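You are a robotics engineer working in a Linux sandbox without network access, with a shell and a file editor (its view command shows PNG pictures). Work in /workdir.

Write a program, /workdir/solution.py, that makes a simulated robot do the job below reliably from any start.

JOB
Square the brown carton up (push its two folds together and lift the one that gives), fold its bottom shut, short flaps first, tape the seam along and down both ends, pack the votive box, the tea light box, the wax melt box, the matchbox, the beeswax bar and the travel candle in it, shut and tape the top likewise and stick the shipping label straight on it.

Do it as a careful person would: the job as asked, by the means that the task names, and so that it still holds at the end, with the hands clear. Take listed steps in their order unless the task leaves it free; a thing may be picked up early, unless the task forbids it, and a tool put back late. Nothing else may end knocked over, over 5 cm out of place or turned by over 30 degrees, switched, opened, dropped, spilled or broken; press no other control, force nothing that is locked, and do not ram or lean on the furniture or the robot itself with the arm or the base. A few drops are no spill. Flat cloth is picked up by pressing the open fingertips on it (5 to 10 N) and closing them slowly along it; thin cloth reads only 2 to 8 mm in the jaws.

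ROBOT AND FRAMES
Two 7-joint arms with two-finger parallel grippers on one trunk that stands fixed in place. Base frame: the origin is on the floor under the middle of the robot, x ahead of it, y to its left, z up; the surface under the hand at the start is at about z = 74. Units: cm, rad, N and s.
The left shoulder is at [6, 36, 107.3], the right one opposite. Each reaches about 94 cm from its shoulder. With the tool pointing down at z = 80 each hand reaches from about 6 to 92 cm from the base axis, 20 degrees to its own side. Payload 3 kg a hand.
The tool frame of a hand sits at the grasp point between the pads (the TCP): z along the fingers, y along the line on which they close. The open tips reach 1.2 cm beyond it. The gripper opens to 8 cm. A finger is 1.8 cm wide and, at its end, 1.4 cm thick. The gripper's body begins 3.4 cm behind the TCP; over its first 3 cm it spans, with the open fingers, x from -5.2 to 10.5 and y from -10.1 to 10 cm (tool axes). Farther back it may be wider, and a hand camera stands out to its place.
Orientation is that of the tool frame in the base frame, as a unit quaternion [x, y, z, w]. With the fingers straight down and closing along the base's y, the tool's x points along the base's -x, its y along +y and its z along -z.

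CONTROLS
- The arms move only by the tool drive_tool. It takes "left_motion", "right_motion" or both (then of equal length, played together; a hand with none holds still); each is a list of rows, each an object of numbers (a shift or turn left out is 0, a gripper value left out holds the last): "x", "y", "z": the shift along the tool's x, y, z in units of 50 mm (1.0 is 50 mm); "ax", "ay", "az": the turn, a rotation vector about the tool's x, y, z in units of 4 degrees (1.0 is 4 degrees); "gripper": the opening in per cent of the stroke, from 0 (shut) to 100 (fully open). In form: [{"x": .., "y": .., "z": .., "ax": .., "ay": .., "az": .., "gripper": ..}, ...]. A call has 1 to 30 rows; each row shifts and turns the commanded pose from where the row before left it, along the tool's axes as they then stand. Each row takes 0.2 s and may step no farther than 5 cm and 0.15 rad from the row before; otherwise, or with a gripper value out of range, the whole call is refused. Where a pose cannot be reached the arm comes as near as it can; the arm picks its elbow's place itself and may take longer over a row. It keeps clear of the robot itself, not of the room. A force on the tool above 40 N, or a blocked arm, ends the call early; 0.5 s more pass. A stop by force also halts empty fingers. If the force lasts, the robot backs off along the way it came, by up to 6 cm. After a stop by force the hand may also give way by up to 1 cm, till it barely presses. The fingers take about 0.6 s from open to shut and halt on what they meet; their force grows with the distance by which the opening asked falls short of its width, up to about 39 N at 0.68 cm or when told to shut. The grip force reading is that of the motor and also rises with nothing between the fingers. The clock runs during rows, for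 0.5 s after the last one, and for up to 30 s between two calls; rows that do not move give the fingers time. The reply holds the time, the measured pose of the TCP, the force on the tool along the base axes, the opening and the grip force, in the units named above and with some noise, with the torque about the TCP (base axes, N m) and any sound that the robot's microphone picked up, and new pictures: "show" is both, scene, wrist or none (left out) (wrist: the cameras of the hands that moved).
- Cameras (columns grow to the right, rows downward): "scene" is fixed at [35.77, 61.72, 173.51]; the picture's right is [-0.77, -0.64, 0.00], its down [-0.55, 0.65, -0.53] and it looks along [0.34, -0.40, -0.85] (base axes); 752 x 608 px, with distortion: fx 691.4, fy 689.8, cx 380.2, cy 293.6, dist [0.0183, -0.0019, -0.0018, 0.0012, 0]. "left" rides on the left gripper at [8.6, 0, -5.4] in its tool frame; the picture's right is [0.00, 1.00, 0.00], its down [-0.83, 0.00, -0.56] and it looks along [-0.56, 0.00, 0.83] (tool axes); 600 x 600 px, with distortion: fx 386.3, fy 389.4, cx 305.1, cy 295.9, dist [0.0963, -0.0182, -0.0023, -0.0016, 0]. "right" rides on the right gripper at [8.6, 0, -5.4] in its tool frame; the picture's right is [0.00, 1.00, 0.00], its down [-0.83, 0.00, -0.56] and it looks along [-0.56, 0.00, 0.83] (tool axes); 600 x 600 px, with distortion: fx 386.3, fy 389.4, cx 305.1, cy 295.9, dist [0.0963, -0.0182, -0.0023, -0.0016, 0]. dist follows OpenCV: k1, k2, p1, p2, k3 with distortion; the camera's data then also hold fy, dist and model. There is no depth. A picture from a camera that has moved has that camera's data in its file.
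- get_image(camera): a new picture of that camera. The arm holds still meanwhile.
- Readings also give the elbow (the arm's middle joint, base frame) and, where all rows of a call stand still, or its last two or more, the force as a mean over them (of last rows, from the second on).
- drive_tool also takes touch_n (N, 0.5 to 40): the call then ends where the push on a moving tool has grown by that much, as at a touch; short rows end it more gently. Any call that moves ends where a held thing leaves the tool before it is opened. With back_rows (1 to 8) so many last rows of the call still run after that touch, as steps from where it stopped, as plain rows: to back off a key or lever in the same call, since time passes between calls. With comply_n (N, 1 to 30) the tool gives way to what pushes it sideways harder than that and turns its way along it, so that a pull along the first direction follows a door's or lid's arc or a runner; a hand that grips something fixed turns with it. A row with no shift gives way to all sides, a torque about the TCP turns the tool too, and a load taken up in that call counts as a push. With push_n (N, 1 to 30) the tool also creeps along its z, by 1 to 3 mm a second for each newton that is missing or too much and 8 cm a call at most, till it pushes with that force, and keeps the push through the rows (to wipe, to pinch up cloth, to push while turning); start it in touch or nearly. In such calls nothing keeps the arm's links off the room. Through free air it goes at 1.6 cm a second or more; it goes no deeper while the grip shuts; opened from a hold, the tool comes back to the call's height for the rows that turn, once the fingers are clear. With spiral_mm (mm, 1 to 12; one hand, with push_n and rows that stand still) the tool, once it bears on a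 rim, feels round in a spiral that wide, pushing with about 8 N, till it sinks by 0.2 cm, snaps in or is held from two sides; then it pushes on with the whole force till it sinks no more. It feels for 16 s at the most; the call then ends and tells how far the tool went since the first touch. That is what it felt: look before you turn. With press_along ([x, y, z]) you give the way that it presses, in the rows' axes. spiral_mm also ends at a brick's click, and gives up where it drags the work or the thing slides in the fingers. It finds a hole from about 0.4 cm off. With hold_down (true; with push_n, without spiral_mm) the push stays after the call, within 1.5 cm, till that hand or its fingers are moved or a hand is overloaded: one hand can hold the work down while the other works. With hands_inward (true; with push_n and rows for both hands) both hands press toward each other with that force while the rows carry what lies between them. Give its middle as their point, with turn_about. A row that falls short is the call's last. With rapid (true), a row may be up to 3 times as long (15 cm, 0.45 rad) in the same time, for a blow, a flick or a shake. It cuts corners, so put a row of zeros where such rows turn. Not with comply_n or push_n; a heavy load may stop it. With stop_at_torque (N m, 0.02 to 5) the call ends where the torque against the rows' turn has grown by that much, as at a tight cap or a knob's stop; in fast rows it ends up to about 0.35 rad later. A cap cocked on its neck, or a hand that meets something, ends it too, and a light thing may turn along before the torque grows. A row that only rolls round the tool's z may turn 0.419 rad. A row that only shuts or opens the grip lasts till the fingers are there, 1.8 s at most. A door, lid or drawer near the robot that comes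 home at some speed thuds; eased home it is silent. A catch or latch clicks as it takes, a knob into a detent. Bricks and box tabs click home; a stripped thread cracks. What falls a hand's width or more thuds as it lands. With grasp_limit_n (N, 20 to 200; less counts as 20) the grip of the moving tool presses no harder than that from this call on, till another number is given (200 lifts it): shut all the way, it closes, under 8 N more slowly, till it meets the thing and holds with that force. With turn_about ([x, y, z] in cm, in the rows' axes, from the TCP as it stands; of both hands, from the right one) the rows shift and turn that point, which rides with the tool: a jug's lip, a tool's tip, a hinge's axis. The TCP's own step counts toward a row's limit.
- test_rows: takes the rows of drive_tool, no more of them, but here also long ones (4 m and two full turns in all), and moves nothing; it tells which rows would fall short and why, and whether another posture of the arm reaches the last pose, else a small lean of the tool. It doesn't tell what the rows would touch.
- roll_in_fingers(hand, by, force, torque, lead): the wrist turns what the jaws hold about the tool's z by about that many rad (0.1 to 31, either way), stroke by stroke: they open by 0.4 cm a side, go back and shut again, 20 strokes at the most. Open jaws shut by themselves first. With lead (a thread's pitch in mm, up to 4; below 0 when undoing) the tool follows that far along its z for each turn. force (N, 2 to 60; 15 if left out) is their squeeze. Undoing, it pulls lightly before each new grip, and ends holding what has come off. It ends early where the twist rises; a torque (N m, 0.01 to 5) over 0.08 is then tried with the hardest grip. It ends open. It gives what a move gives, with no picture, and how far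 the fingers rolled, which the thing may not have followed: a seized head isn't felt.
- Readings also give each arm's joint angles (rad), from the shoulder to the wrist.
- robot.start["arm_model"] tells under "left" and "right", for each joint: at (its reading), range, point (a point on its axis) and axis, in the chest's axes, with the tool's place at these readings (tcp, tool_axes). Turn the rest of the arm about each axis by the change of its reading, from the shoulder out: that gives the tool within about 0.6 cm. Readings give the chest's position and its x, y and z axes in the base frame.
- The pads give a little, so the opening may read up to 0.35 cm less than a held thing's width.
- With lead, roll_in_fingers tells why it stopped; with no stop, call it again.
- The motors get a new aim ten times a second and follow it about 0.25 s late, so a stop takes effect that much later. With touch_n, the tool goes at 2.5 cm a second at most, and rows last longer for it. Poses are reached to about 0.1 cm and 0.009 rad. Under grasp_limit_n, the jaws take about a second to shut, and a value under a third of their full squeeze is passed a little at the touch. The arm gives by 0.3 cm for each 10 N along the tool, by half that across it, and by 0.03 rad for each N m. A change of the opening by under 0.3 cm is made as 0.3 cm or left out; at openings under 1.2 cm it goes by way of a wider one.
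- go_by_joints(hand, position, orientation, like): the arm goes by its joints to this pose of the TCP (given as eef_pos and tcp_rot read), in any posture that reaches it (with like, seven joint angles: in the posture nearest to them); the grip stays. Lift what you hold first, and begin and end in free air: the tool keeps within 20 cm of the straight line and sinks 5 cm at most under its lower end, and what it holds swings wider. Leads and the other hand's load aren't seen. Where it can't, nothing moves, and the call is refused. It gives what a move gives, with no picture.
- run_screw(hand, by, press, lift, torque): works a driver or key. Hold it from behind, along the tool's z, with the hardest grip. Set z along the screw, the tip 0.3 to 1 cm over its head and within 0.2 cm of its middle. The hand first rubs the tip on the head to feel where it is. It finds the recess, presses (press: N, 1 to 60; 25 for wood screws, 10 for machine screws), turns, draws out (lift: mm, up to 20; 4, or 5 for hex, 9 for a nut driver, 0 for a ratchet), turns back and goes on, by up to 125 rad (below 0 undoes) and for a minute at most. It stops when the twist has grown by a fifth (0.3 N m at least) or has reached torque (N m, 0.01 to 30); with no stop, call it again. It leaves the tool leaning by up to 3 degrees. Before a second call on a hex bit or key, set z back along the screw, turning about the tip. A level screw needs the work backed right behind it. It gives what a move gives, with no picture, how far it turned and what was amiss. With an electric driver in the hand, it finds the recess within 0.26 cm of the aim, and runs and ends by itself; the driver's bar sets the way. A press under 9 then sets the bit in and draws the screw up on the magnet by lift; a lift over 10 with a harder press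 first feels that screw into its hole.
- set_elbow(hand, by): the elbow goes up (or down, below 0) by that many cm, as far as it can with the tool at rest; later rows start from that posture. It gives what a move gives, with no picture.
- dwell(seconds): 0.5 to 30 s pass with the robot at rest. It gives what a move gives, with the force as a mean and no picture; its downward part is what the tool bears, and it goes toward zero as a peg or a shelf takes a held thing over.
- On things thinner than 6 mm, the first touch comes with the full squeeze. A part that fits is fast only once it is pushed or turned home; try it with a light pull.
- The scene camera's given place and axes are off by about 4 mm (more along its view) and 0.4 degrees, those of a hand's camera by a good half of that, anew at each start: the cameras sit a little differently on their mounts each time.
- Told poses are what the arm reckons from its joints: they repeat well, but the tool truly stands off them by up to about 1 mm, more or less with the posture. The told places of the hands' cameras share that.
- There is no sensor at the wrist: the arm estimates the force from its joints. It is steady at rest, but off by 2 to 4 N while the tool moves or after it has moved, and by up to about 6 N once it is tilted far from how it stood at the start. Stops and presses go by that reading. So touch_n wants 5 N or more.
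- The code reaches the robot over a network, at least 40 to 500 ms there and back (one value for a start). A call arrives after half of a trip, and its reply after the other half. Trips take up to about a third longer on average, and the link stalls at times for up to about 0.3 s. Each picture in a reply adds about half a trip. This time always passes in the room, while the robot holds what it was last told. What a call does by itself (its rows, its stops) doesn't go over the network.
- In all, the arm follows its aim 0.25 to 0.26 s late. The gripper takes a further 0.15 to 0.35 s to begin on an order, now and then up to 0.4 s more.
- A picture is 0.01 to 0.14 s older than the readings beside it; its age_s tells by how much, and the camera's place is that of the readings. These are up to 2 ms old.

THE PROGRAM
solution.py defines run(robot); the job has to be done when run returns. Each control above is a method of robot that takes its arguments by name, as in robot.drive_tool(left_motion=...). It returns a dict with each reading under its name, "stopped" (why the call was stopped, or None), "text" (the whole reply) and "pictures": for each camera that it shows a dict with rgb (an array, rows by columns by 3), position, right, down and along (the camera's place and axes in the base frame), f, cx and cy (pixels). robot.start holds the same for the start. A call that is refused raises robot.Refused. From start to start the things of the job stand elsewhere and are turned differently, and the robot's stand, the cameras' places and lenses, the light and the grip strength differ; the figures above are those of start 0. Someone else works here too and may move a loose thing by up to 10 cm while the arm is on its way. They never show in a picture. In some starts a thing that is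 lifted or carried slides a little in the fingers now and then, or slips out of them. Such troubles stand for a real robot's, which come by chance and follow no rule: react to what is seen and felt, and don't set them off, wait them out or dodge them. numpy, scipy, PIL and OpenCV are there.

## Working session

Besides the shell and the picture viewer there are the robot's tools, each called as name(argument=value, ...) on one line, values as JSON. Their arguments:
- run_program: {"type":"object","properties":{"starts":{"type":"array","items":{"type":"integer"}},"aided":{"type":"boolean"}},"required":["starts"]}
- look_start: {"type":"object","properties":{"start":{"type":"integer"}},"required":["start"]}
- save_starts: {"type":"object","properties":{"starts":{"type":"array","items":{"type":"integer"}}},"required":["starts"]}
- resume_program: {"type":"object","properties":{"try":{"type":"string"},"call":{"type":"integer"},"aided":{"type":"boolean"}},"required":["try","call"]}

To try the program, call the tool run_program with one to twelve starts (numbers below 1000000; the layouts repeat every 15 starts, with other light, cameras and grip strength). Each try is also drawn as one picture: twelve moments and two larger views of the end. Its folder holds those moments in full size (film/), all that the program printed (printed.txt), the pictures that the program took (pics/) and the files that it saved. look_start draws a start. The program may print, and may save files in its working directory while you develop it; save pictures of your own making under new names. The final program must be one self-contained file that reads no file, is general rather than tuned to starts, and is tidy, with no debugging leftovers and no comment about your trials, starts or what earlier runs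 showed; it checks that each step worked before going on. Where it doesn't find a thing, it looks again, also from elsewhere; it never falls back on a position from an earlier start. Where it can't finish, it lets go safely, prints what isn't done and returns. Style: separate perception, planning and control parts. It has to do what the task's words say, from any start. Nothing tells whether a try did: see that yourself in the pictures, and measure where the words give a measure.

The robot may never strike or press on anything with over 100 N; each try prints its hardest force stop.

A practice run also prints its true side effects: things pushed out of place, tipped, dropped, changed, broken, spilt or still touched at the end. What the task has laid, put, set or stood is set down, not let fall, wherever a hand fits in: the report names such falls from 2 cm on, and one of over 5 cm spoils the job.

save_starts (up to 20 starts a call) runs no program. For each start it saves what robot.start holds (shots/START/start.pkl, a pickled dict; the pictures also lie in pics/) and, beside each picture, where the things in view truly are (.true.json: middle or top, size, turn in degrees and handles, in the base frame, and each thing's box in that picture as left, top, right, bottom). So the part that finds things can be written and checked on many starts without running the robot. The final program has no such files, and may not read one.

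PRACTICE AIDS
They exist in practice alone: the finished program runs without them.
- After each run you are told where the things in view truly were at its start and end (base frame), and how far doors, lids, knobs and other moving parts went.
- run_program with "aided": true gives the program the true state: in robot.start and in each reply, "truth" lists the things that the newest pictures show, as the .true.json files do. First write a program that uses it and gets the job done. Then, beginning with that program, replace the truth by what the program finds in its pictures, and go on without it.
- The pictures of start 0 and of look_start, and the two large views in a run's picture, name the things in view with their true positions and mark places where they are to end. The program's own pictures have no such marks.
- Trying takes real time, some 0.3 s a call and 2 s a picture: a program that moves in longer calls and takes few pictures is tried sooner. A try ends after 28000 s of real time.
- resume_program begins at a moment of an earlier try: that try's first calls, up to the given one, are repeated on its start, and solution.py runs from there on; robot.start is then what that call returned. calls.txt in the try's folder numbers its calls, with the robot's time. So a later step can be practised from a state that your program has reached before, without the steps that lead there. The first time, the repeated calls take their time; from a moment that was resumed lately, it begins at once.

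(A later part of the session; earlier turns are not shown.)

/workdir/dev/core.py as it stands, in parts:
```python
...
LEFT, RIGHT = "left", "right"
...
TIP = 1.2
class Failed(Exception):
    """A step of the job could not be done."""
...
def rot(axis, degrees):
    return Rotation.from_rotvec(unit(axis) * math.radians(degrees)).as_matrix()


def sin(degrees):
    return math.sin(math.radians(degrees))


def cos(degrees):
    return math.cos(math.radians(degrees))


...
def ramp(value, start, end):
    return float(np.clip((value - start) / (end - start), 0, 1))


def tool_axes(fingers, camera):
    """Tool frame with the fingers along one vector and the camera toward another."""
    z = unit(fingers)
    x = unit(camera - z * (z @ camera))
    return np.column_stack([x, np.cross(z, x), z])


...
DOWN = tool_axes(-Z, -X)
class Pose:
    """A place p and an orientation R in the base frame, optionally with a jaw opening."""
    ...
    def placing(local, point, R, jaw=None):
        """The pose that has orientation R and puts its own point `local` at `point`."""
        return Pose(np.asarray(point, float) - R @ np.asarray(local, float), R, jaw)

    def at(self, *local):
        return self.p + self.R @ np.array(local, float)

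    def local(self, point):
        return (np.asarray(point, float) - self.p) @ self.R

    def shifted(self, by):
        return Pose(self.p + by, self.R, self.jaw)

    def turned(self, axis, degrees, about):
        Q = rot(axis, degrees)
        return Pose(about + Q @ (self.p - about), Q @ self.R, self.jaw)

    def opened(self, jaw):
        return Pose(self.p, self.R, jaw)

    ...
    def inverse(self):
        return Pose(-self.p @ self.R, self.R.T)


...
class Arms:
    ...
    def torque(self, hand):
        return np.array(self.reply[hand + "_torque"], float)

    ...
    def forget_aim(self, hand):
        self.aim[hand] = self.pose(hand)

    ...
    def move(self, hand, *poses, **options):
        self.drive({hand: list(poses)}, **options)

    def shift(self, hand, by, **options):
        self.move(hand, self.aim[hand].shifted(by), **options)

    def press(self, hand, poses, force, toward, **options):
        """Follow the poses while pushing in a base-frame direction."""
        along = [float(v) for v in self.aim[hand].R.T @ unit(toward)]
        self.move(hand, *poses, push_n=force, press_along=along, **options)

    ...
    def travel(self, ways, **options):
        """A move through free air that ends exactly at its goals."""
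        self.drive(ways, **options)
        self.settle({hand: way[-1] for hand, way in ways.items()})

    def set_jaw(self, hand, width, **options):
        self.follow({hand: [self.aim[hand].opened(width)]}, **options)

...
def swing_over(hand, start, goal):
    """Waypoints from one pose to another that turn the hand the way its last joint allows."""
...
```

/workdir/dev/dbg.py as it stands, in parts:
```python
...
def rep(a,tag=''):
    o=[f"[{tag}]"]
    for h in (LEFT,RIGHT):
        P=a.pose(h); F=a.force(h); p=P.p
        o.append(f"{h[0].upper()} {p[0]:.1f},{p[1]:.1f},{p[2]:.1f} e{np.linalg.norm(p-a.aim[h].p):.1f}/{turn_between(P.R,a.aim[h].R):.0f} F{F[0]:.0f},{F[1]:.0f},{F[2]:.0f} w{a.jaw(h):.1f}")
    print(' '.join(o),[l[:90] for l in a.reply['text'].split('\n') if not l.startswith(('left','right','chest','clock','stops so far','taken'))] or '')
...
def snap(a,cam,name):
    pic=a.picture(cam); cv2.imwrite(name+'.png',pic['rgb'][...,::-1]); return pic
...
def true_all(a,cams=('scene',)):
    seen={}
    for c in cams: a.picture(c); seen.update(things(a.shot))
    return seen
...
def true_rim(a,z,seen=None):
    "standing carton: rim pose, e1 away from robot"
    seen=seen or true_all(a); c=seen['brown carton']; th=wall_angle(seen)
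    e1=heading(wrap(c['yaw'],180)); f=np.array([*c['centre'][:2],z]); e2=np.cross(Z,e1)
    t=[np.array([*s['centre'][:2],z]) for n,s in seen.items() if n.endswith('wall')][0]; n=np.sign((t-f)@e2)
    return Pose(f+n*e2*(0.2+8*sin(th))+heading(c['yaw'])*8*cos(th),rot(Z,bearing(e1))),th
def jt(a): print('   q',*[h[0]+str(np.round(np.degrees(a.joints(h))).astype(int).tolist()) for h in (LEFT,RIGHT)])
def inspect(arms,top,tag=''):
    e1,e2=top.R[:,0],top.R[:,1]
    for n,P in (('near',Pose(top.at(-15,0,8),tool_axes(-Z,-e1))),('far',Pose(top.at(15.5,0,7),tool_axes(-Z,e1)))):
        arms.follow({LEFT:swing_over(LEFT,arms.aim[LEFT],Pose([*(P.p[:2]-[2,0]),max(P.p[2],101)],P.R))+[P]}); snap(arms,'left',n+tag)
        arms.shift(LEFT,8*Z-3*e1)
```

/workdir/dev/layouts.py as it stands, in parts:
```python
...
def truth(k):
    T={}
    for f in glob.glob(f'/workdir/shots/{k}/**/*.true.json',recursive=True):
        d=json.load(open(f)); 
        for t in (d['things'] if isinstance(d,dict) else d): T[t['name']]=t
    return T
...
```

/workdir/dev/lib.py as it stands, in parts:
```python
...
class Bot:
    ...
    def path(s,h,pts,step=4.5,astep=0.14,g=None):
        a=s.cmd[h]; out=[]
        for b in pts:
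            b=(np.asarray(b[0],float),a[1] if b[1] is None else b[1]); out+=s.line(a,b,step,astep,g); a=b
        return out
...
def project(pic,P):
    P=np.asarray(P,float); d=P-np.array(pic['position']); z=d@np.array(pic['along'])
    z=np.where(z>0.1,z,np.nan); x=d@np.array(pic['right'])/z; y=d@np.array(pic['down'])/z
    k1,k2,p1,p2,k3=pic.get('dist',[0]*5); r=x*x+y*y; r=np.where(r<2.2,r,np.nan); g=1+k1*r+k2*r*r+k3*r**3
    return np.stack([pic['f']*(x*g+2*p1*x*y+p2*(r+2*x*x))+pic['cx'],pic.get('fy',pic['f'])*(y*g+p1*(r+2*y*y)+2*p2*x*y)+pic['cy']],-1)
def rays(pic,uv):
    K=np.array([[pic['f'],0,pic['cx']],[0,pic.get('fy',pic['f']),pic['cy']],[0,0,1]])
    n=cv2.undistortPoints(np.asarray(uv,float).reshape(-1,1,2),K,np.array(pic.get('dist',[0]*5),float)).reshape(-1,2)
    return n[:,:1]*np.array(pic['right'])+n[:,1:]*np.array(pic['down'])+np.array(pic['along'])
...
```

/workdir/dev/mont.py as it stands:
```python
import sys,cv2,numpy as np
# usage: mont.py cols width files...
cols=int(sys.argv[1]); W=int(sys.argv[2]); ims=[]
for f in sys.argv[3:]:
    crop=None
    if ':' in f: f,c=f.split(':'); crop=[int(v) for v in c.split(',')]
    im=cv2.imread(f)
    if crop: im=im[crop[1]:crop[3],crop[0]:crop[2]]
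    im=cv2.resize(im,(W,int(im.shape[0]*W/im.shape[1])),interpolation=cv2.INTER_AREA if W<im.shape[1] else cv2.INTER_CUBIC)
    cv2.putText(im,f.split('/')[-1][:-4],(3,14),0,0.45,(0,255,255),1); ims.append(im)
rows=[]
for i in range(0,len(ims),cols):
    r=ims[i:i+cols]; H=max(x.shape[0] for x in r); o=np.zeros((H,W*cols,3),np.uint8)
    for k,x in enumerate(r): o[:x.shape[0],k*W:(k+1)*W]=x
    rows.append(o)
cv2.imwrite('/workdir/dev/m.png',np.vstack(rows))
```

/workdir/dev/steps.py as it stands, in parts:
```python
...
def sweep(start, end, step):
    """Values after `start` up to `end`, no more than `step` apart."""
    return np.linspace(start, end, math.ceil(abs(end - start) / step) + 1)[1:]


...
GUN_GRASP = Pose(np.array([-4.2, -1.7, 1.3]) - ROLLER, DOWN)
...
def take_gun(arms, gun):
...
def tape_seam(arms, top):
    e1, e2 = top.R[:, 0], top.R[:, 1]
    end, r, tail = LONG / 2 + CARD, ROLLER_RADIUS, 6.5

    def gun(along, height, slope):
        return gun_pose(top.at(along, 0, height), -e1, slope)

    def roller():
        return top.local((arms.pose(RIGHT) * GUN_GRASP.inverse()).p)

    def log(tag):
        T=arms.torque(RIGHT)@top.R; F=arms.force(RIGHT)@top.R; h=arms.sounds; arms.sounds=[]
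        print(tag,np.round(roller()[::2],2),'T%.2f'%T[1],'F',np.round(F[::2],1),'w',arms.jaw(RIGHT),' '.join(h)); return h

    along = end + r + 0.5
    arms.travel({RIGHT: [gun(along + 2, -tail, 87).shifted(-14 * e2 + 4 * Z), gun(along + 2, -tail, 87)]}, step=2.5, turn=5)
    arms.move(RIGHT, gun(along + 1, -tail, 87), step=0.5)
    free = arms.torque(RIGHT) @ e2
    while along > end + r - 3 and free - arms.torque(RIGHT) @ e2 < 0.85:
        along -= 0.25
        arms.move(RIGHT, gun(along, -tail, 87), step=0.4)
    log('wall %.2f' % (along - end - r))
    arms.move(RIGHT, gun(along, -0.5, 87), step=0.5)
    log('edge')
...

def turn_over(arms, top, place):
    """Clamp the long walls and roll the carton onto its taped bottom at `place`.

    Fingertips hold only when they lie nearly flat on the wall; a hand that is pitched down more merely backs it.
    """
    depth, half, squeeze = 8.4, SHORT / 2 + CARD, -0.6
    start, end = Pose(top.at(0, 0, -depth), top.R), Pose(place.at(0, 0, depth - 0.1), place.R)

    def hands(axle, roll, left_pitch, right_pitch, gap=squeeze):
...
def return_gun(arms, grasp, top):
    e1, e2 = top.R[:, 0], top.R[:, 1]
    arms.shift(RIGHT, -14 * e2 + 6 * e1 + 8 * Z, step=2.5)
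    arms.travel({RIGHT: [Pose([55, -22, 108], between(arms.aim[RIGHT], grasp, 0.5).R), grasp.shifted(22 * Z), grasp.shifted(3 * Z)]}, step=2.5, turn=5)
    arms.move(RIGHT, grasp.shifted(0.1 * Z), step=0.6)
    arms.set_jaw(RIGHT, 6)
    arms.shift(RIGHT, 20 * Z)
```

resume_program(try="055_start1", call=33, aided=true)

```text
start 1: the program ran to its end; ended at 69 s after 26 calls; force stops 0; side effects: pc label is still touched; picture: runs/056_start1/film.png
truly, at the start (base frame, cm): brown carton middle [73.0, 18.0, 74.2], turned -90.0 degrees; votive box middle [73.2, 57.1, 76.1], turned 25.0 degrees; brown carton inside top [68.5, 18.0, 82.3], turned -90.0 degrees; tea light box middle [73.5, 46.4, 75.7], turned -29.0 degrees; wax melt box middle [85.4, 47.4, 75.4], turned -173.0 degrees; matchbox middle [67.3, 34.0, 74.9], turned -155.0 degrees; beeswax bar middle [86.1, 36.8, 75.1], turned -153.0 degrees; travel candle middle [65.2, 56.2, 75.8], turned 12.0 degrees; shipping label middle [77.5, -34.0, 81.5], turned -90.0 degrees; red tape gun middle [73.9, -19.1, 76.9], turned 10.0 degrees; brown carton right bottom flap middle [64.3, -1.0, 74.5], turned to -0.0 degrees (shut 90.0, open 0.0); brown carton right wall middle [73.0, -1.0, 74.5], turned to 2.0 degrees (shut 90.0, open 0.0); brown carton back bottom flap middle [63.9, 2.0, 75.1], turned to 0.0 degrees (shut 90.0, open 0.0); brown carton back wall middle [73.0, 2.0, 75.1], turned to 178.0 degrees (shut 90.0, open 0.0); brown carton right top flap middle [81.7, -1.0, 74.5], turned to -0.0 degrees (shut 90.0, open 0.0); brown carton back top flap middle [82.1, 2.0, 75.1], turned to 0.0 degrees (shut 90.0, open 0.0)
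truly, at the end (base frame, cm): brown carton inside top [65.9, 18.0, 82.8], turned -98.0 degrees; wax melt box middle [85.4, 47.4, 75.4], turned -173.0 degrees; matchbox middle [67.3, 34.0, 74.9], turned -155.0 degrees; beeswax bar middle [86.1, 36.8, 75.1], turned -153.0 degrees; travel candle middle [65.2, 56.2, 75.8], turned 12.0 degrees; shipping label middle [67.5, -2.7, 78.6], turned -98.0 degrees; brown carton right wall middle [67.6, -1.8, 75.8], turned to 2.0 degrees (shut 90.0, open 0.0); brown carton right bottom flap middle [58.9, -0.5, 75.8], turned to 0.0 degrees (shut 90.0, open 0.0); brown carton back wall middle [68.0, 1.2, 76.3], turned to 178.0 degrees (shut 90.0, open 0.0); brown carton back bottom flap middle [59.0, 2.5, 76.4], turned to 0.0 degrees (shut 90.0, open 0.0); brown carton left wall middle [70.7, 20.0, 75.2], turned to 2.0 degrees (shut 90.0, open 0.0); brown carton front bottom flap middle [61.2, 18.3, 74.7], turned to 0.0 degrees (shut 90.0, open 0.0); brown carton left bottom flap middle [62.0, 21.2, 75.2], turned to 0.0 degrees (shut 90.0, open 0.0); brown carton front top flap middle [79.3, 15.7, 74.7], turned to 0.0 degrees (shut 90.0, open 0.0); brown carton left top flap middle [79.4, 18.8, 75.2], turned to 0.0 degrees (shut 90.0, open 0.0); brown carton right top flap middle [76.2, -3.0, 75.8], turned to -0.0 degrees (shut 90.0, open 0.0)
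truly, parts that move: brown carton right bottom flap turns from 90 (shut) to 0 (open) degrees: -0 at the start, -0 to -0 on the way, 0 at the end; brown carton right wall turns from 90 (shut) to 0 (open) degrees: 2 at the start, 2 to 2 on the way, 2 at the end; brown carton back bottom flap turns from 90 (shut) to 0 (open) degrees: 0 at the start, 0 to 0 on the way, 0 at the end; brown carton back wall turns from 90 (shut) to 0 (open) degrees: 178 at the start, 178 to 178 on the way, 178 at the end; brown carton right top flap turns from 90 (shut) to 0 (open) degrees: -0 at the start, -0 to -0 on the way, -0 at the end; brown carton back top flap turns from 90 (shut) to 0 (open) degrees: 0 at the start, 0 to 0 on the way, 0 at the end; brown carton front bottom flap turns from 90 (shut) to 0 (open) degrees: 0 at the start, 0 to 0 on the way, 0 at the end; brown carton left bottom flap turns from 90 (shut) to 0 (open) degrees: 0 at the start, 0 to 0 on the way, 0 at the end
a0 [71.8 -2.  85.3] [-1. -0.  4.] 0.04 [] ([74.4, -2.1, 81.0], -90.0, 60, [76.2, 85.8])
a1 [71.7 -2.  84. ] [-1. -0.  5.] 0.04 [] ([74.6, -2.0, 80.0], -90.0, 56, [75.3, 84.6])
a2 [69.1 -2.  81.9] [-1.  1.  4.] 0.04 [] ([73.1, -2.0, 78.9], -91.0, 38, [75.3, 82.4])
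a3 [67.9 -2.  79.6] [-1. -1.  4.] 0.04 [] ([72.2, -1.9, 77.7], -90.0, 23, [75.3, 80.1])
a4 [67.6 -2.  77.8] [-1. -3.  9.] 0.04 [] ([72.1, -2.0, 76.7], -90.0, 1, [75.0, 78.4])
a5 [67.6 -2.  77.8] [-0. -0.  3.] 1.35 [] ([71.8, -1.9, 76.7], -89.0, 0, [75.3, 78.1])
a6 [66.5 -2.  79.1] [-1. -1.  1.] 1.35 [] ([70.4, -2.2, 77.6], -92.0, 1, [75.9, 79.4])
a7 [63.6 -2.  80.1] [ 0. -0.  2.] 1.35 [] ([67.5, -2.7, 78.6], -98.0, 3, [76.5, 80.7])
```

```bash
cd /workdir; d=runs/056_start1; python dev/mont.py 4 340 $(for i in 0 1 2 3 4 5 6 7; do echo $d/a$i.png:120,0,480,260; done)
```

```text
(no output)
```

View /workdir/dev/m.png

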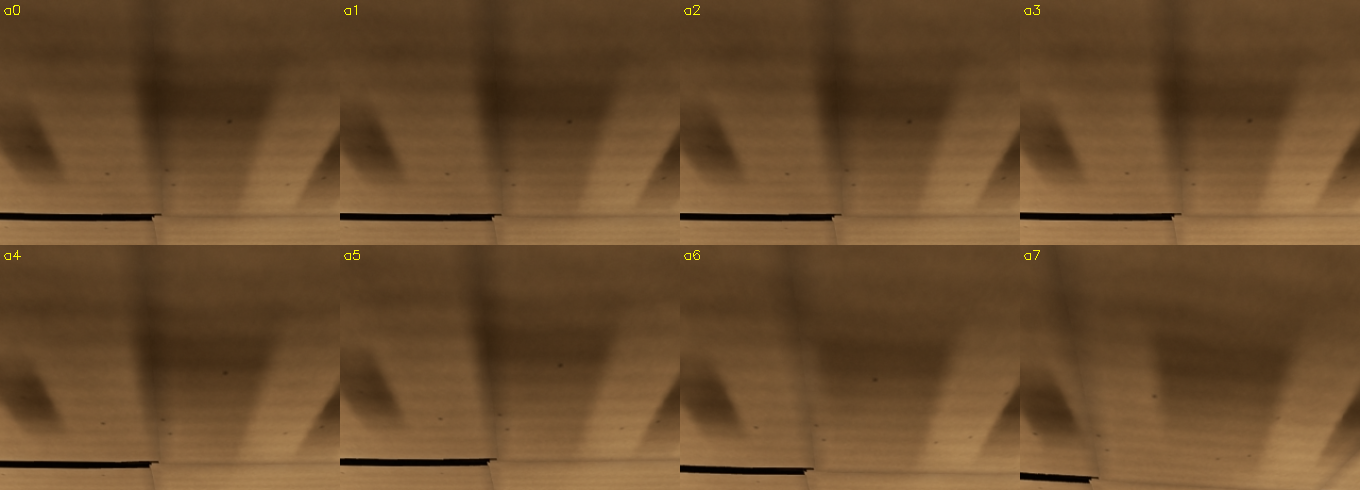

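```bash
cd /workdir; python - <<'E'
s=open('dev/steps.py').read()
a=s.index("    along = end + r + 0.5\n"); b=s.index("def turn_over")
s=s[:a]+'''    def up_far_wall(bite):
        along = end + r + 0.75
        arms.move(RIGHT, gun(along, -tail - 0.4, 87), step=0.7)
        free = arms.torque(RIGHT) @ e2
        while free - arms.torque(RIGHT) @ e2 < 0.3:
            along -= 0.3
            if along < end + r - 2.5:
                raise Failed("the roller does not meet the far wall")
            arms.move(RIGHT, gun(along, -tail - 0.4, 87))
        log('touch %.2f' % (along - end - r))
        arms.move(RIGHT, gun(along - bite, -tail, 87), step=0.3)
        log('bite')
        arms.move(RIGHT, gun(along - bite, -0.6, 87), step=0.5)
        return along - bite

    start = gun(end + r + 2.5, -tail - 0.4, 87)
    arms.travel({RIGHT: [start.shifted(-14 * e2 + 4 * Z), start]}, step=2.5, turn=5)
    along = up_far_wall(1.0)
    log('edge')
    arms.move(RIGHT, gun(along - 0.2, r - 0.3, 87), gun(end - 0.8, r - 0.1, 87), step=0.4)
    arms.press(RIGHT, [arms.aim[RIGHT].shifted(-0.8 * e1)], 9, -Z, step=0.2)
    log('top')
    arms.press(RIGHT, [gun(5, roller()[2], 95)], 9, -Z, step=0.5)
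    log('run')
    hold_left_flap(arms, top)
    log('side')
    arms.press(RIGHT, [gun(0, roller()[2], 80), gun(-5, roller()[2], 80), gun(1 - end, roller()[2], 70)], 9, -Z, step=0.7)
    log('end')
    height, clear = roller()[2], -end - r - 0.7
    arms.move(RIGHT, gun(-end - 0.4, height, 68), gun(clear, height, 65), step=0.4)
    log('out')
    arms.forget_aim(RIGHT)
    height -= r
    arms.move(RIGHT, *[gun(clear, height + 0.4, slope) for slope in sweep(65, 0, 5)], gun(clear, height - 0.3, 0))
    log('level')
    arms.press(RIGHT, [arms.aim[RIGHT].shifted(-0.6 * Z)], 8, e1, step=0.07)
    log('near')
    arms.shift(RIGHT, (height - tail - roller()[2]) * Z, step=0.5)
    log('down')
    axle = (arms.aim[RIGHT] * GUN_GRASP.inverse()).p
    for turn in (30, 10, 10, 5, 5, 5, 5):
        arms.move(RIGHT, *[arms.aim[RIGHT].turned(e2, a, axle).shifted(-a / 200 * Z) for a in sweep(0, turn, 3)])
        if 'snap' in log(turn): break
    arms.shift(RIGHT, -4 * e1, step=0.8)
    log('away')
    arms.forget_aim(RIGHT)


def hold_left_flap(arms, top):
    e1, e2 = top.R[:, 0], top.R[:, 1]
    side = Pose.placing([0.9, 0, TIP], top.at(0, 6.3, 0), rot(e1, -35) @ tool_axes(-Z, e2), 8)
    lifted = arms.aim[LEFT].shifted(4 * Z)
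    arms.move(LEFT, lifted, step=0.7)
    arms.travel({LEFT: [lifted.shifted(14 * e2 + 2 * Z), side.shifted(10 * e2 + 6 * Z), side.shifted(3 * Z)]})
    arms.move(LEFT, side.shifted(0.2 * Z), step=0.7)
    arms.press(LEFT, [arms.aim[LEFT]] * 8, 22, -Z, hold_down=True)


'''+s[b:]
s=s.replace("ROLLER_RADIUS, 6.5","ROLLER_RADIUS, 5.3")
s+='''

LABEL_LENGTH, LABEL_WIDTH = 11.4, 7.6


def label_axes(forward, pitch):
    return tool_axes(cos(pitch) * forward - sin(pitch) * Z, np.cross(forward, Z))


def take_label(arms, label):
    """label: pose in its middle, x pointing from its free end to the feeder."""
    forward, R = label.R[:, 0], label_axes(label.R[:, 0], 40)
    pinch = Pose(label.at(2.85 - LABEL_LENGTH / 2, 0, 0) - 1.85 * R[:, 2], R, 4.8)
    ready = pinch.shifted(-5 * forward - 0.3 * Z)
    arms.travel({RIGHT: swing_over(RIGHT, arms.aim[RIGHT], ready.shifted(-3 * forward + 16 * Z)) + [ready]})
    arms.move(RIGHT, pinch.shifted(-0.3 * Z), pinch, step=1)
    arms.set_jaw(RIGHT, 0); rep(arms, 'label')
    arms.shift(RIGHT, -2 * forward + 2 * Z, step=0.4); rep(arms, 'peel')
    arms.shift(RIGHT, -5 * forward + 14 * Z, step=1)


def stick_label(arms, top):
    e1 = top.R[:, 0]
    far_end = top.at(LABEL_LENGTH / 2, -4.0, 0)

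    def holding(chord, length, pitch):
        return Pose(far_end + length * (sin(chord) * Z - cos(chord) * e1), label_axes(e1, pitch))

    first = holding(58, 10.35, 50)
    arms.travel({RIGHT: [first.shifted(5 * Z), first.shifted(Z)]}, step=2.5)
    arms.move(RIGHT, first, step=0.4)
    arms.move(RIGHT, *[holding(c, 10.35 - 0.6 * ramp(c, 35, 14) ** 2, 50 + 8 * ramp(c, 35, 18)) for c in sweep(58, 14.5, 3)])
    rep(arms, 'laid'); jt(arms)
    arms.move(RIGHT, arms.aim[RIGHT].shifted(0.25 * Z).opened(1.6), arms.aim[RIGHT].shifted(0.25 * Z))
    for k in range(3):
        arms.shift(RIGHT, -1.5 * e1, step=0.3); rep(arms, 'back')
        t = true_all(arms, ('right',)).get('shipping label'); print(t and (top.local(t['centre']).round(1), t['yaw'], t['tilt'], t['foot_top_z']), arms.sounds)
    snap(arms, 'right', 'freed')
    arms.shift(RIGHT, -3 * e1 + 8 * Z, step=1)
'''
open('dev/steps.py','w').write(s)
E
cat > solution.py <<'E'
import sys
sys.path.insert(0,'/workdir/dev')
from steps import *
@guarded
def run(arms):
    top,th=true_rim(arms,84.55)
    grasp=take_gun(arms,Pose([73.9,-19.1,76.9],rot(Z,10)))
    tape_seam(arms,top)
    return_gun(arms,grasp,top)
    take_label(arms,Pose([77.5,-34,81.5],rot(Z,0)))
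    stick_label(arms,top)
    arms.move(RIGHT,*swing_over(RIGHT,arms.aim[RIGHT],Pose([52,-25,104],DOWN)))
    arms.move(LEFT,arms.aim[LEFT].shifted(5*Z),step=1)
    arms.move(LEFT,*swing_over(LEFT,arms.aim[LEFT],Pose(top.at(-3,0,18),DOWN))); snap(arms,'left','top')
    inspect(arms,top)
E
```

```text
(no output)
```

resume_program(try="052_start1", call=282, aided=true)

```text
start 1: the program ran to its end; ended at 782 s after 68 calls; force stops 0; side effects: none; picture: runs/057_start1/film.png
truly, at the start (base frame, cm): brown carton middle [73.0, 18.0, 74.2], turned -90.0 degrees; votive box middle [73.2, 57.1, 76.1], turned 25.0 degrees; brown carton inside top [68.5, 18.0, 82.3], turned -90.0 degrees; tea light box middle [73.5, 46.4, 75.7], turned -29.0 degrees; wax melt box middle [85.4, 47.4, 75.4], turned -173.0 degrees; matchbox middle [67.3, 34.0, 74.9], turned -155.0 degrees; beeswax bar middle [86.1, 36.8, 75.1], turned -153.0 degrees; travel candle middle [65.2, 56.2, 75.8], turned 12.0 degrees; shipping label middle [77.5, -34.0, 81.5], turned -90.0 degrees; red tape gun middle [73.9, -19.1, 76.9], turned 10.0 degrees; brown carton right bottom flap middle [64.3, -1.0, 74.5], turned to -0.0 degrees (shut 90.0, open 0.0); brown carton right wall middle [73.0, -1.0, 74.5], turned to 2.0 degrees (shut 90.0, open 0.0); brown carton back bottom flap middle [63.9, 2.0, 75.1], turned to 0.0 degrees (shut 90.0, open 0.0); brown carton back wall middle [73.0, 2.0, 75.1], turned to 178.0 degrees (shut 90.0, open 0.0); brown carton right top flap middle [81.7, -1.0, 74.5], turned to -0.0 degrees (shut 90.0, open 0.0); brown carton back top flap middle [82.1, 2.0, 75.1], turned to 0.0 degrees (shut 90.0, open 0.0)
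truly, at the end (base frame, cm): brown carton middle [63.1, 16.4, 79.2], turned -3.0 degrees; shipping label middle [62.1, 4.2, 84.5], turned -93.0 degrees; brown carton right top flap middle [69.9, 7.8, 83.9], turned to 90.0 degrees (shut 90.0, open 0.0); brown carton back top flap middle [62.7, 4.1, 84.3], turned to 90.1 degrees (shut 90.0, open 0.0); brown carton right wall middle [74.0, 7.6, 79.2], turned to 88.9 degrees (shut 90.0, open 0.0); brown carton front top flap middle [62.9, 12.4, 84.3], turned to 90.3 degrees (shut 90.0, open 0.0); brown carton back wall middle [62.5, 0.1, 79.2], turned to 91.1 degrees (shut 90.0, open 0.0); brown carton back bottom flap middle [62.7, 4.1, 74.2], turned to 90.0 degrees (shut 90.0, open 0.0); red tape gun middle [74.2, -19.0, 76.9], turned 10.0 degrees; leaflet middle [108.9, 8.0, 87.3], turned -90.0 degrees; label feeder middle [80.1, -34.0, 77.7], turned -90.0 degrees
truly, parts that move: brown carton right bottom flap turns from 90 (shut) to 0 (open) degrees: -0 at the start, -0 to -0 on the way, -0 at the end; brown carton right wall turns from 90 (shut) to 0 (open) degrees: 2 at the start, 2 to 89 on the way, 88.9 at the end; brown carton back bottom flap turns from 90 (shut) to 0 (open) degrees: 0 at the start, 0 to 90 on the way, 90 at the end; brown carton back wall turns from 90 (shut) to 0 (open) degrees: 178 at the start, 91 to 178 on the way, 91.1 at the end; brown carton right top flap turns from 90 (shut) to 0 (open) degrees: -0 at the start, -0 to 90.1 on the way, 90 at the end; brown carton back top flap turns from 90 (shut) to 0 (open) degrees: 0 at the start, 0 to 90.3 on the way, 90.1 at the end; brown carton front top flap turns from 90 (shut) to 0 (open) degrees: 90.3 at the start, 90.3 to 90.3 on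 the way, 90.3 at the end; brown carton left top flap turns from 90 (shut) to 0 (open) degrees: 90 at the start, 90 to 90 on the way, 90 at the end
[at gun] L 60.3,8.3,86.0 e0.0/0 F2,2,24 w7.9 R 70.1,-21.5,78.2 e0.1/0 F-1,-1,1 w6.0 
touch -0.45 [12.39 -5.71] T-0.65 F [ 3.9 -7.1] w 2.19 
bite [11.64 -5.37] T-0.88 F [ 5.2 -7.3] w 2.24 rip
edge [11.53 -0.59] T-0.74 F [ 4.6 -7.8] w 2.26 snap rip rip
top [10.49  1.16] T-0.93 F [6.4 4.9] w 2.24 rip
run [4.04 1.09] T0.06 F [-0.5 -2.7] w 2.19 rip
side [4.05 1.09] T0.08 F [-0.3 -2.6] w 2.19 
end [-10.22   1.01] T-0.95 F [ 2.1 12.4] w 2.2 rip rip rip rip rip
out [-13.77   0.34] T0.02 F [ 0.3 -6.4] w 2.19 
level [-13.33  -0.6 ] T0.04 F [ 0.5 -5.7] w 2.19 
near [-12.81  -1.33] T0.45 F [-8.1 -5.3] w 2.19 rip
down [-12.76  -5.53] T0.36 F [-6.6 -5.3] w 2.19 rip snap rip
30 [-12.67  -5.69] T0.56 F [-3.3 -7.9] w 2.19 
10 [-12.61  -5.64] T0.52 F [-3.  -7.7] w 2.2 
10 [-12.7   -5.68] T0.59 F [-4.3 -7.2] w 2.2 snap
away [-16.31  -5.6 ] T-0.01 F [ 0.6 -7.6] w 2.2 
[label] L 63.1,14.5,85.9 e0.1/0 F4,-0,21 w8.0 R 73.5,-34.0,83.1 e0.5/1 F4,2,15 w0.0 
[peel] L 63.1,14.5,85.9 e0.1/0 F4,-0,20 w8.0 R 71.3,-34.0,84.5 e0.2/0 F-3,0,2 w0.0 
[laid] L 63.1,14.5,85.9 e0.1/0 F3,0,21 w8.0 R 58.8,4.4,87.0 e0.0/0 F-1,0,3 w0.0 
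   q l[-51, 65, 67, 117, -40, 36, -61] r[-78, -63, 116, 112, 64, 26, -80]
[back] L 63.1,14.5,85.9 e0.1/0 F3,0,21 w8.0 R 57.3,4.4,87.3 e0.1/0 F-2,2,2 w1.6 
(array([-0.3, -4. ,  1. ]), -93.0, 10, [84.5, 86.6]) []
[back] L 63.1,14.5,85.9 e0.1/0 F3,0,21 w8.0 R 55.9,4.5,87.3 e0.1/0 F-1,0,3 w1.6 
(array([-0.4, -4. , -0. ]), -93.0, 0, [84.5, 84.5]) []
[back] L 63.1,14.5,85.9 e0.1/0 F3,0,21 w8.0 R 54.4,4.6,87.3 e0.1/0 F-0,0,3 w1.6 
(array([-0.4, -4. , -0. ]), -93.0, 0, [84.5, 84.5]) []
```

```bash
cd /workdir; d=runs/057_start1; python dev/mont.py 4 340 $d/freed.png $d/top.png $d/near.png $d/far.png
```

```text
(no output)
```

View /workdir/dev/m.png

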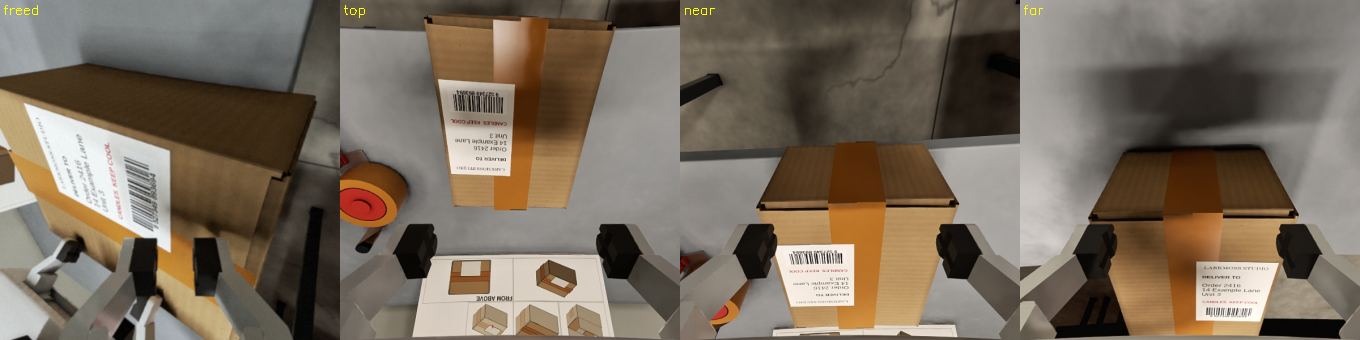

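```bash
cd /workdir
cp dev/steps.py dev/steps_v2.py; python dev/mont.py 6 225 $(for k in 0 2 3 4 6 7 8 9 11 12 13 14; do echo shots/$k/pics/000_left.png; done) $(for k in 0 2 3 4 6 7; do echo shots/$k/pics/000_right.png; done); python - <<'E'
import pickle,numpy as np
for k in range(15):
    s=pickle.load(open(f'/workdir/shots/{k}/start.pkl','rb')); print(k,np.round(s['left_eef_pos']),np.round(s['right_eef_pos']),s['left_tcp_rot'] if k<2 else '',end=' | ')
print(s['pictures']['left'].keys())
E
```

```text
0 [ 44.  44. 102.] [ 60.  -3. 105.] [0.0, 1.0, 0.0, 0.0] | 1 [ 50.  43. 107.] [ 68. -11. 105.] [-0.001, 1.0, -0.001, -0.001] | 2 [ 37.  39. 100.] [ 55.   0. 101.]  | 3 [ 44.  28. 101.] [ 57. -14. 108.]  | 4 [ 55.  42. 101.] [ 68. -12. 105.]  | 5 [ 41.  42. 108.] [ 48.  -7. 100.]  | 6 [ 42.  52. 104.] [ 48.   4. 103.]  | 7 [ 50.  33. 102.] [ 51. -13. 105.]  | 8 [ 43.  32. 102.] [ 54. -10. 105.]  | 9 [ 49.  29. 105.] [ 41.  -5. 108.]  | 10 [ 40.  36. 104.] [ 62. -11. 105.]  | 11 [ 47.  40. 105.] [ 56. -10.  98.]  | 12 [ 53.  31. 102.] [ 41.  -4. 106.]  | 13 [ 55.  40. 100.] [ 58.  -4. 107.]  | 14 [ 57.  39. 100.] [ 50. -12. 107.]  | dict_keys(['position', 'right', 'down', 'along', 'f', 'cx', 'cy', 'fy', 'dist', 'model', 'age_s', 'rgb'])
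```

View /workdir/dev/m.png

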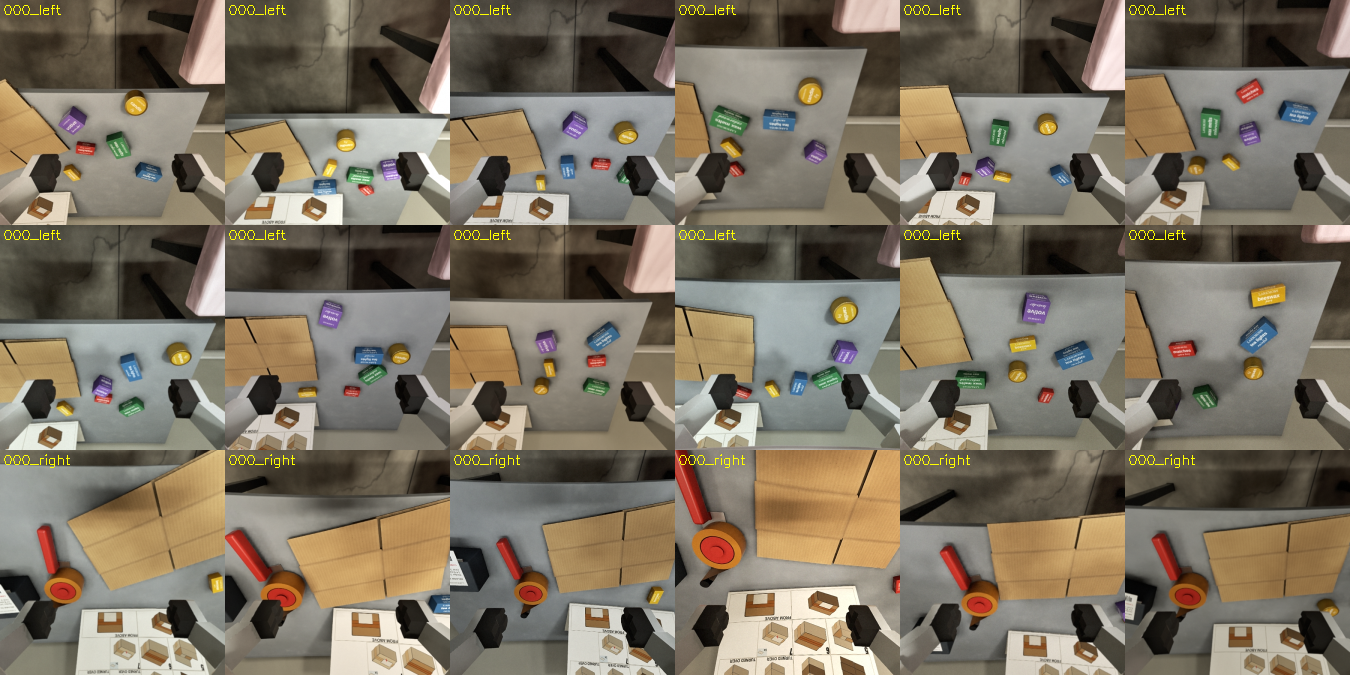

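save_starts(starts=[15,16,17,18,19,20,21,22,23,24,25,26,27,28,29,30,31,32,33,34])

```text
shots/15: start.pkl, pics/000_scene.true.json, pics/000_right.true.json, pics/000_left.true.json
shots/16: start.pkl, pics/000_scene.true.json, pics/000_right.true.json, pics/000_left.true.json
shots/17: start.pkl, pics/000_scene.true.json, pics/000_right.true.json, pics/000_left.true.json
shots/18: start.pkl, pics/000_scene.true.json, pics/000_right.true.json, pics/000_left.true.json
shots/19: start.pkl, pics/000_scene.true.json, pics/000_right.true.json, pics/000_left.true.json
shots/20: start.pkl, pics/000_scene.true.json, pics/000_right.true.json, pics/000_left.true.json
shots/21: start.pkl, pics/000_scene.true.json, pics/000_right.true.json, pics/000_left.true.json
shots/22: start.pkl, pics/000_scene.true.json, pics/000_right.true.json, pics/000_left.true.json
shots/23: start.pkl, pics/000_scene.true.json, pics/000_right.true.json, pics/000_left.true.json
shots/24: start.pkl, pics/000_scene.true.json, pics/000_right.true.json, pics/000_left.true.json
shots/25: start.pkl, pics/000_scene.true.json, pics/000_right.true.json, pics/000_left.true.json
shots/26: start.pkl, pics/000_scene.true.json, pics/000_right.true.json, pics/000_left.true.json
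shots/27: start.pkl, pics/000_scene.true.json, pics/000_right.true.json, pics/000_left.true.json
shots/28: start.pkl, pics/000_scene.true.json, pics/000_right.true.json, pics/000_left.true.json
shots/29: start.pkl, pics/000_scene.true.json, pics/000_right.true.json, pics/000_left.true.json
shots/30: start.pkl, pics/000_scene.true.json, pics/000_right.true.json, pics/000_left.true.json
shots/31: start.pkl, pics/000_scene.true.json, pics/000_right.true.json, pics/000_left.true.json
shots/32: start.pkl, pics/000_scene.true.json, pics/000_right.true.json, pics/000_left.true.json
shots/33: start.pkl, pics/000_scene.true.json, pics/000_right.true.json, pics/000_left.true.json
shots/34: start.pkl, pics/000_scene.true.json, pics/000_right.true.json, pics/000_left.true.json
```

```bash
cd /workdir/dev; cat > stats.py <<'E'
import sys,pickle,numpy as np,cv2
from lib import *
from layouts import truth
from core import rot,Z
S={}
def hsv(im):
    h=cv2.cvtColor(im.astype(np.float32),cv2.COLOR_RGB2HSV); return h
def poly(p,P):
    uv=project(p,P)
    m=np.zeros(p['rgb'].shape[:2],np.uint8)
    if np.isnan(uv).any(): return m>0
    cv2.fillConvexPoly(m,cv2.convexHull(uv.astype(np.int32)),1); return cv2.erode(m,np.ones((5,5)))>0
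def box(c,yaw,lo,hi): return np.array(c)+np.array([[x,y,z] for x in(lo[0],hi[0]) for y in(lo[1],hi[1]) for z in(lo[2],hi[2])])@rot(Z,yaw).T
W=[]
for k in range(35):
    s=pickle.load(open(f'../shots/{k}/start.pkl','rb')); T=truth(k); T={**truth(k%15),**T}
    for cam in('left','right'):
        p=s['pictures'][cam]; im=cv2.GaussianBlur(p['rgb'].astype(np.float32),(0,0),1.0)
        v,u=np.mgrid[:600,:600]; r=rays(p,np.c_[u.ravel(),v.ravel()]).reshape(600,600,3); P=np.array(p['position'])+r*((74-p['position'][2])/r[...,2:])
        ok=(v<380)|(abs(u-300)<130)
        tab=ok&(P[...,0]>54)&(P[...,0]<92)&(abs(P[...,1]-10)<55)&(hsv(im)[...,1]<0.3)
        w=np.median(im[tab],0); W.append(w); H=hsv(im/w)
        M={'table':tab,'floor':ok&(P[...,0]<47)&(abs(P[...,1]-10)<40)}
        c=T['brown carton']; M['card']=poly(p,box(c['centre'],c['yaw'],(-10,-12,.5),(26,12,.5)))
        for n,t in T.items():
            if n.split()[0] in('votive','tea','wax','matchbox','beeswax','travel'):
                h=np.array(t['size'])/2*(np.array([.7,.7,1]) if 'travel' in n else 1); M[n.split()[0]]=poly(p,box(t['centre'],t['yaw'],-h,h))
            if 'gun' in n:
                M['handle']=poly(p,box(t['centre'],t['yaw'],(-15,-2.7,-1),(-3,-.7,1))); M['roll']=poly(p,box(t['centre'],t['yaw'],(7.4,-0.5,2.4),(8.8,2.3,2.4)))
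            if 'shipping' in n: M['label']=poly(p,box(t['centre'],t['yaw'],(-3.7,-5.5,0),(3.7,5.5,0)))
        for n,m in M.items():
            m=m&ok
            if m.sum()>150:
                x=H[m].copy(); x[:,0]=(x[:,0]+40)%360-40; S.setdefault(n,[]).append(np.percentile(x,[5,50,95],axis=0))
print('white',np.percentile(W,[0,50,100],axis=0).round().tolist())
for n,a in S.items():
    a=np.array(a); f=lambda i,d:f"{a[:,0,i].min():.{d}f} {np.median(a[:,0,i]):.{d}f} [{a[:,1,i].min():.{d}f} {np.median(a[:,1,i]):.{d}f} {a[:,1,i].max():.{d}f}] {np.median(a[:,2,i]):.{d}f} {a[:,2,i].max():.{d}f}"
    print(f'{n:8s}{len(a):3d} H',f(0,0),'| S',f(1,2),'| V',f(2,1))
E
python stats.py
```

```text
white [[92.0, 102.0, 98.0], [145.0, 144.0, 140.0], [176.0, 178.0, 174.0]]
table    70 H -30 1 [45 168 228] 276 310 | S 0.00 0.00 [0.01 0.01 0.07] 0.09 0.24 | V 0.1 0.6 [1.0 1.0 1.0] 1.1 1.9
floor    56 H -21 29 [33 36 39] 39 45 | S 0.11 0.18 [0.19 0.23 0.38] 0.42 0.52 | V 0.1 0.2 [0.3 0.6 0.8] 0.8 1.8
card     60 H 30 32 [32 34 36] 36 39 | S 0.39 0.44 [0.44 0.48 0.51] 0.50 0.60 | V 0.7 1.1 [1.1 1.2 1.5] 1.3 1.6
votive   32 H 38 265 [266 268 270] 274 280 | S 0.09 0.16 [0.36 0.42 0.50] 0.49 0.69 | V 0.3 0.5 [0.5 1.0 1.2] 1.4 1.6
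tea      31 H 207 209 [209 210 212] 213 215 | S 0.15 0.21 [0.42 0.53 0.59] 0.63 0.69 | V 0.3 0.5 [0.5 1.0 1.1] 1.3 1.5
wax      32 H 102 120 [124 130 132] 133 209 | S 0.04 0.14 [0.31 0.41 0.50] 0.52 0.61 | V 0.2 0.4 [0.4 0.8 0.9] 1.2 1.4
matchbox 36 H -12 3 [4 5 6] 7 283 | S 0.09 0.34 [0.49 0.66 0.84] 0.83 0.91 | V 0.3 0.5 [0.5 1.2 1.4] 1.4 1.7
beeswax  37 H 32 36 [36 43 48] 46 60 | S 0.12 0.41 [0.66 0.74 0.88] 0.89 0.94 | V 0.4 0.6 [0.5 1.3 1.5] 1.5 1.8
travel   33 H 36 39 [39 41 46] 45 47 | S 0.26 0.37 [0.69 0.72 0.78] 0.80 0.89 | V 0.4 0.6 [0.6 1.2 1.5] 1.5 1.8
handle   27 H 2 3 [3 4 4] 4 5 | S 0.53 0.70 [0.74 0.79 0.84] 0.84 0.89 | V 0.6 0.8 [0.9 1.2 1.4] 1.5 1.7
label     8 H -30 -10 [9 29 250] 149 311 | S 0.00 0.01 [0.01 0.03 0.06] 0.07 0.11 | V 0.8 1.2 [1.4 1.6 1.9] 1.7 2.0
roll      5 H 18 30 [30 31 33] 32 33 | S 0.73 0.77 [0.78 0.79 0.80] 0.81 0.85 | V 1.1 1.3 [1.4 1.5 1.6] 1.5 1.6
```

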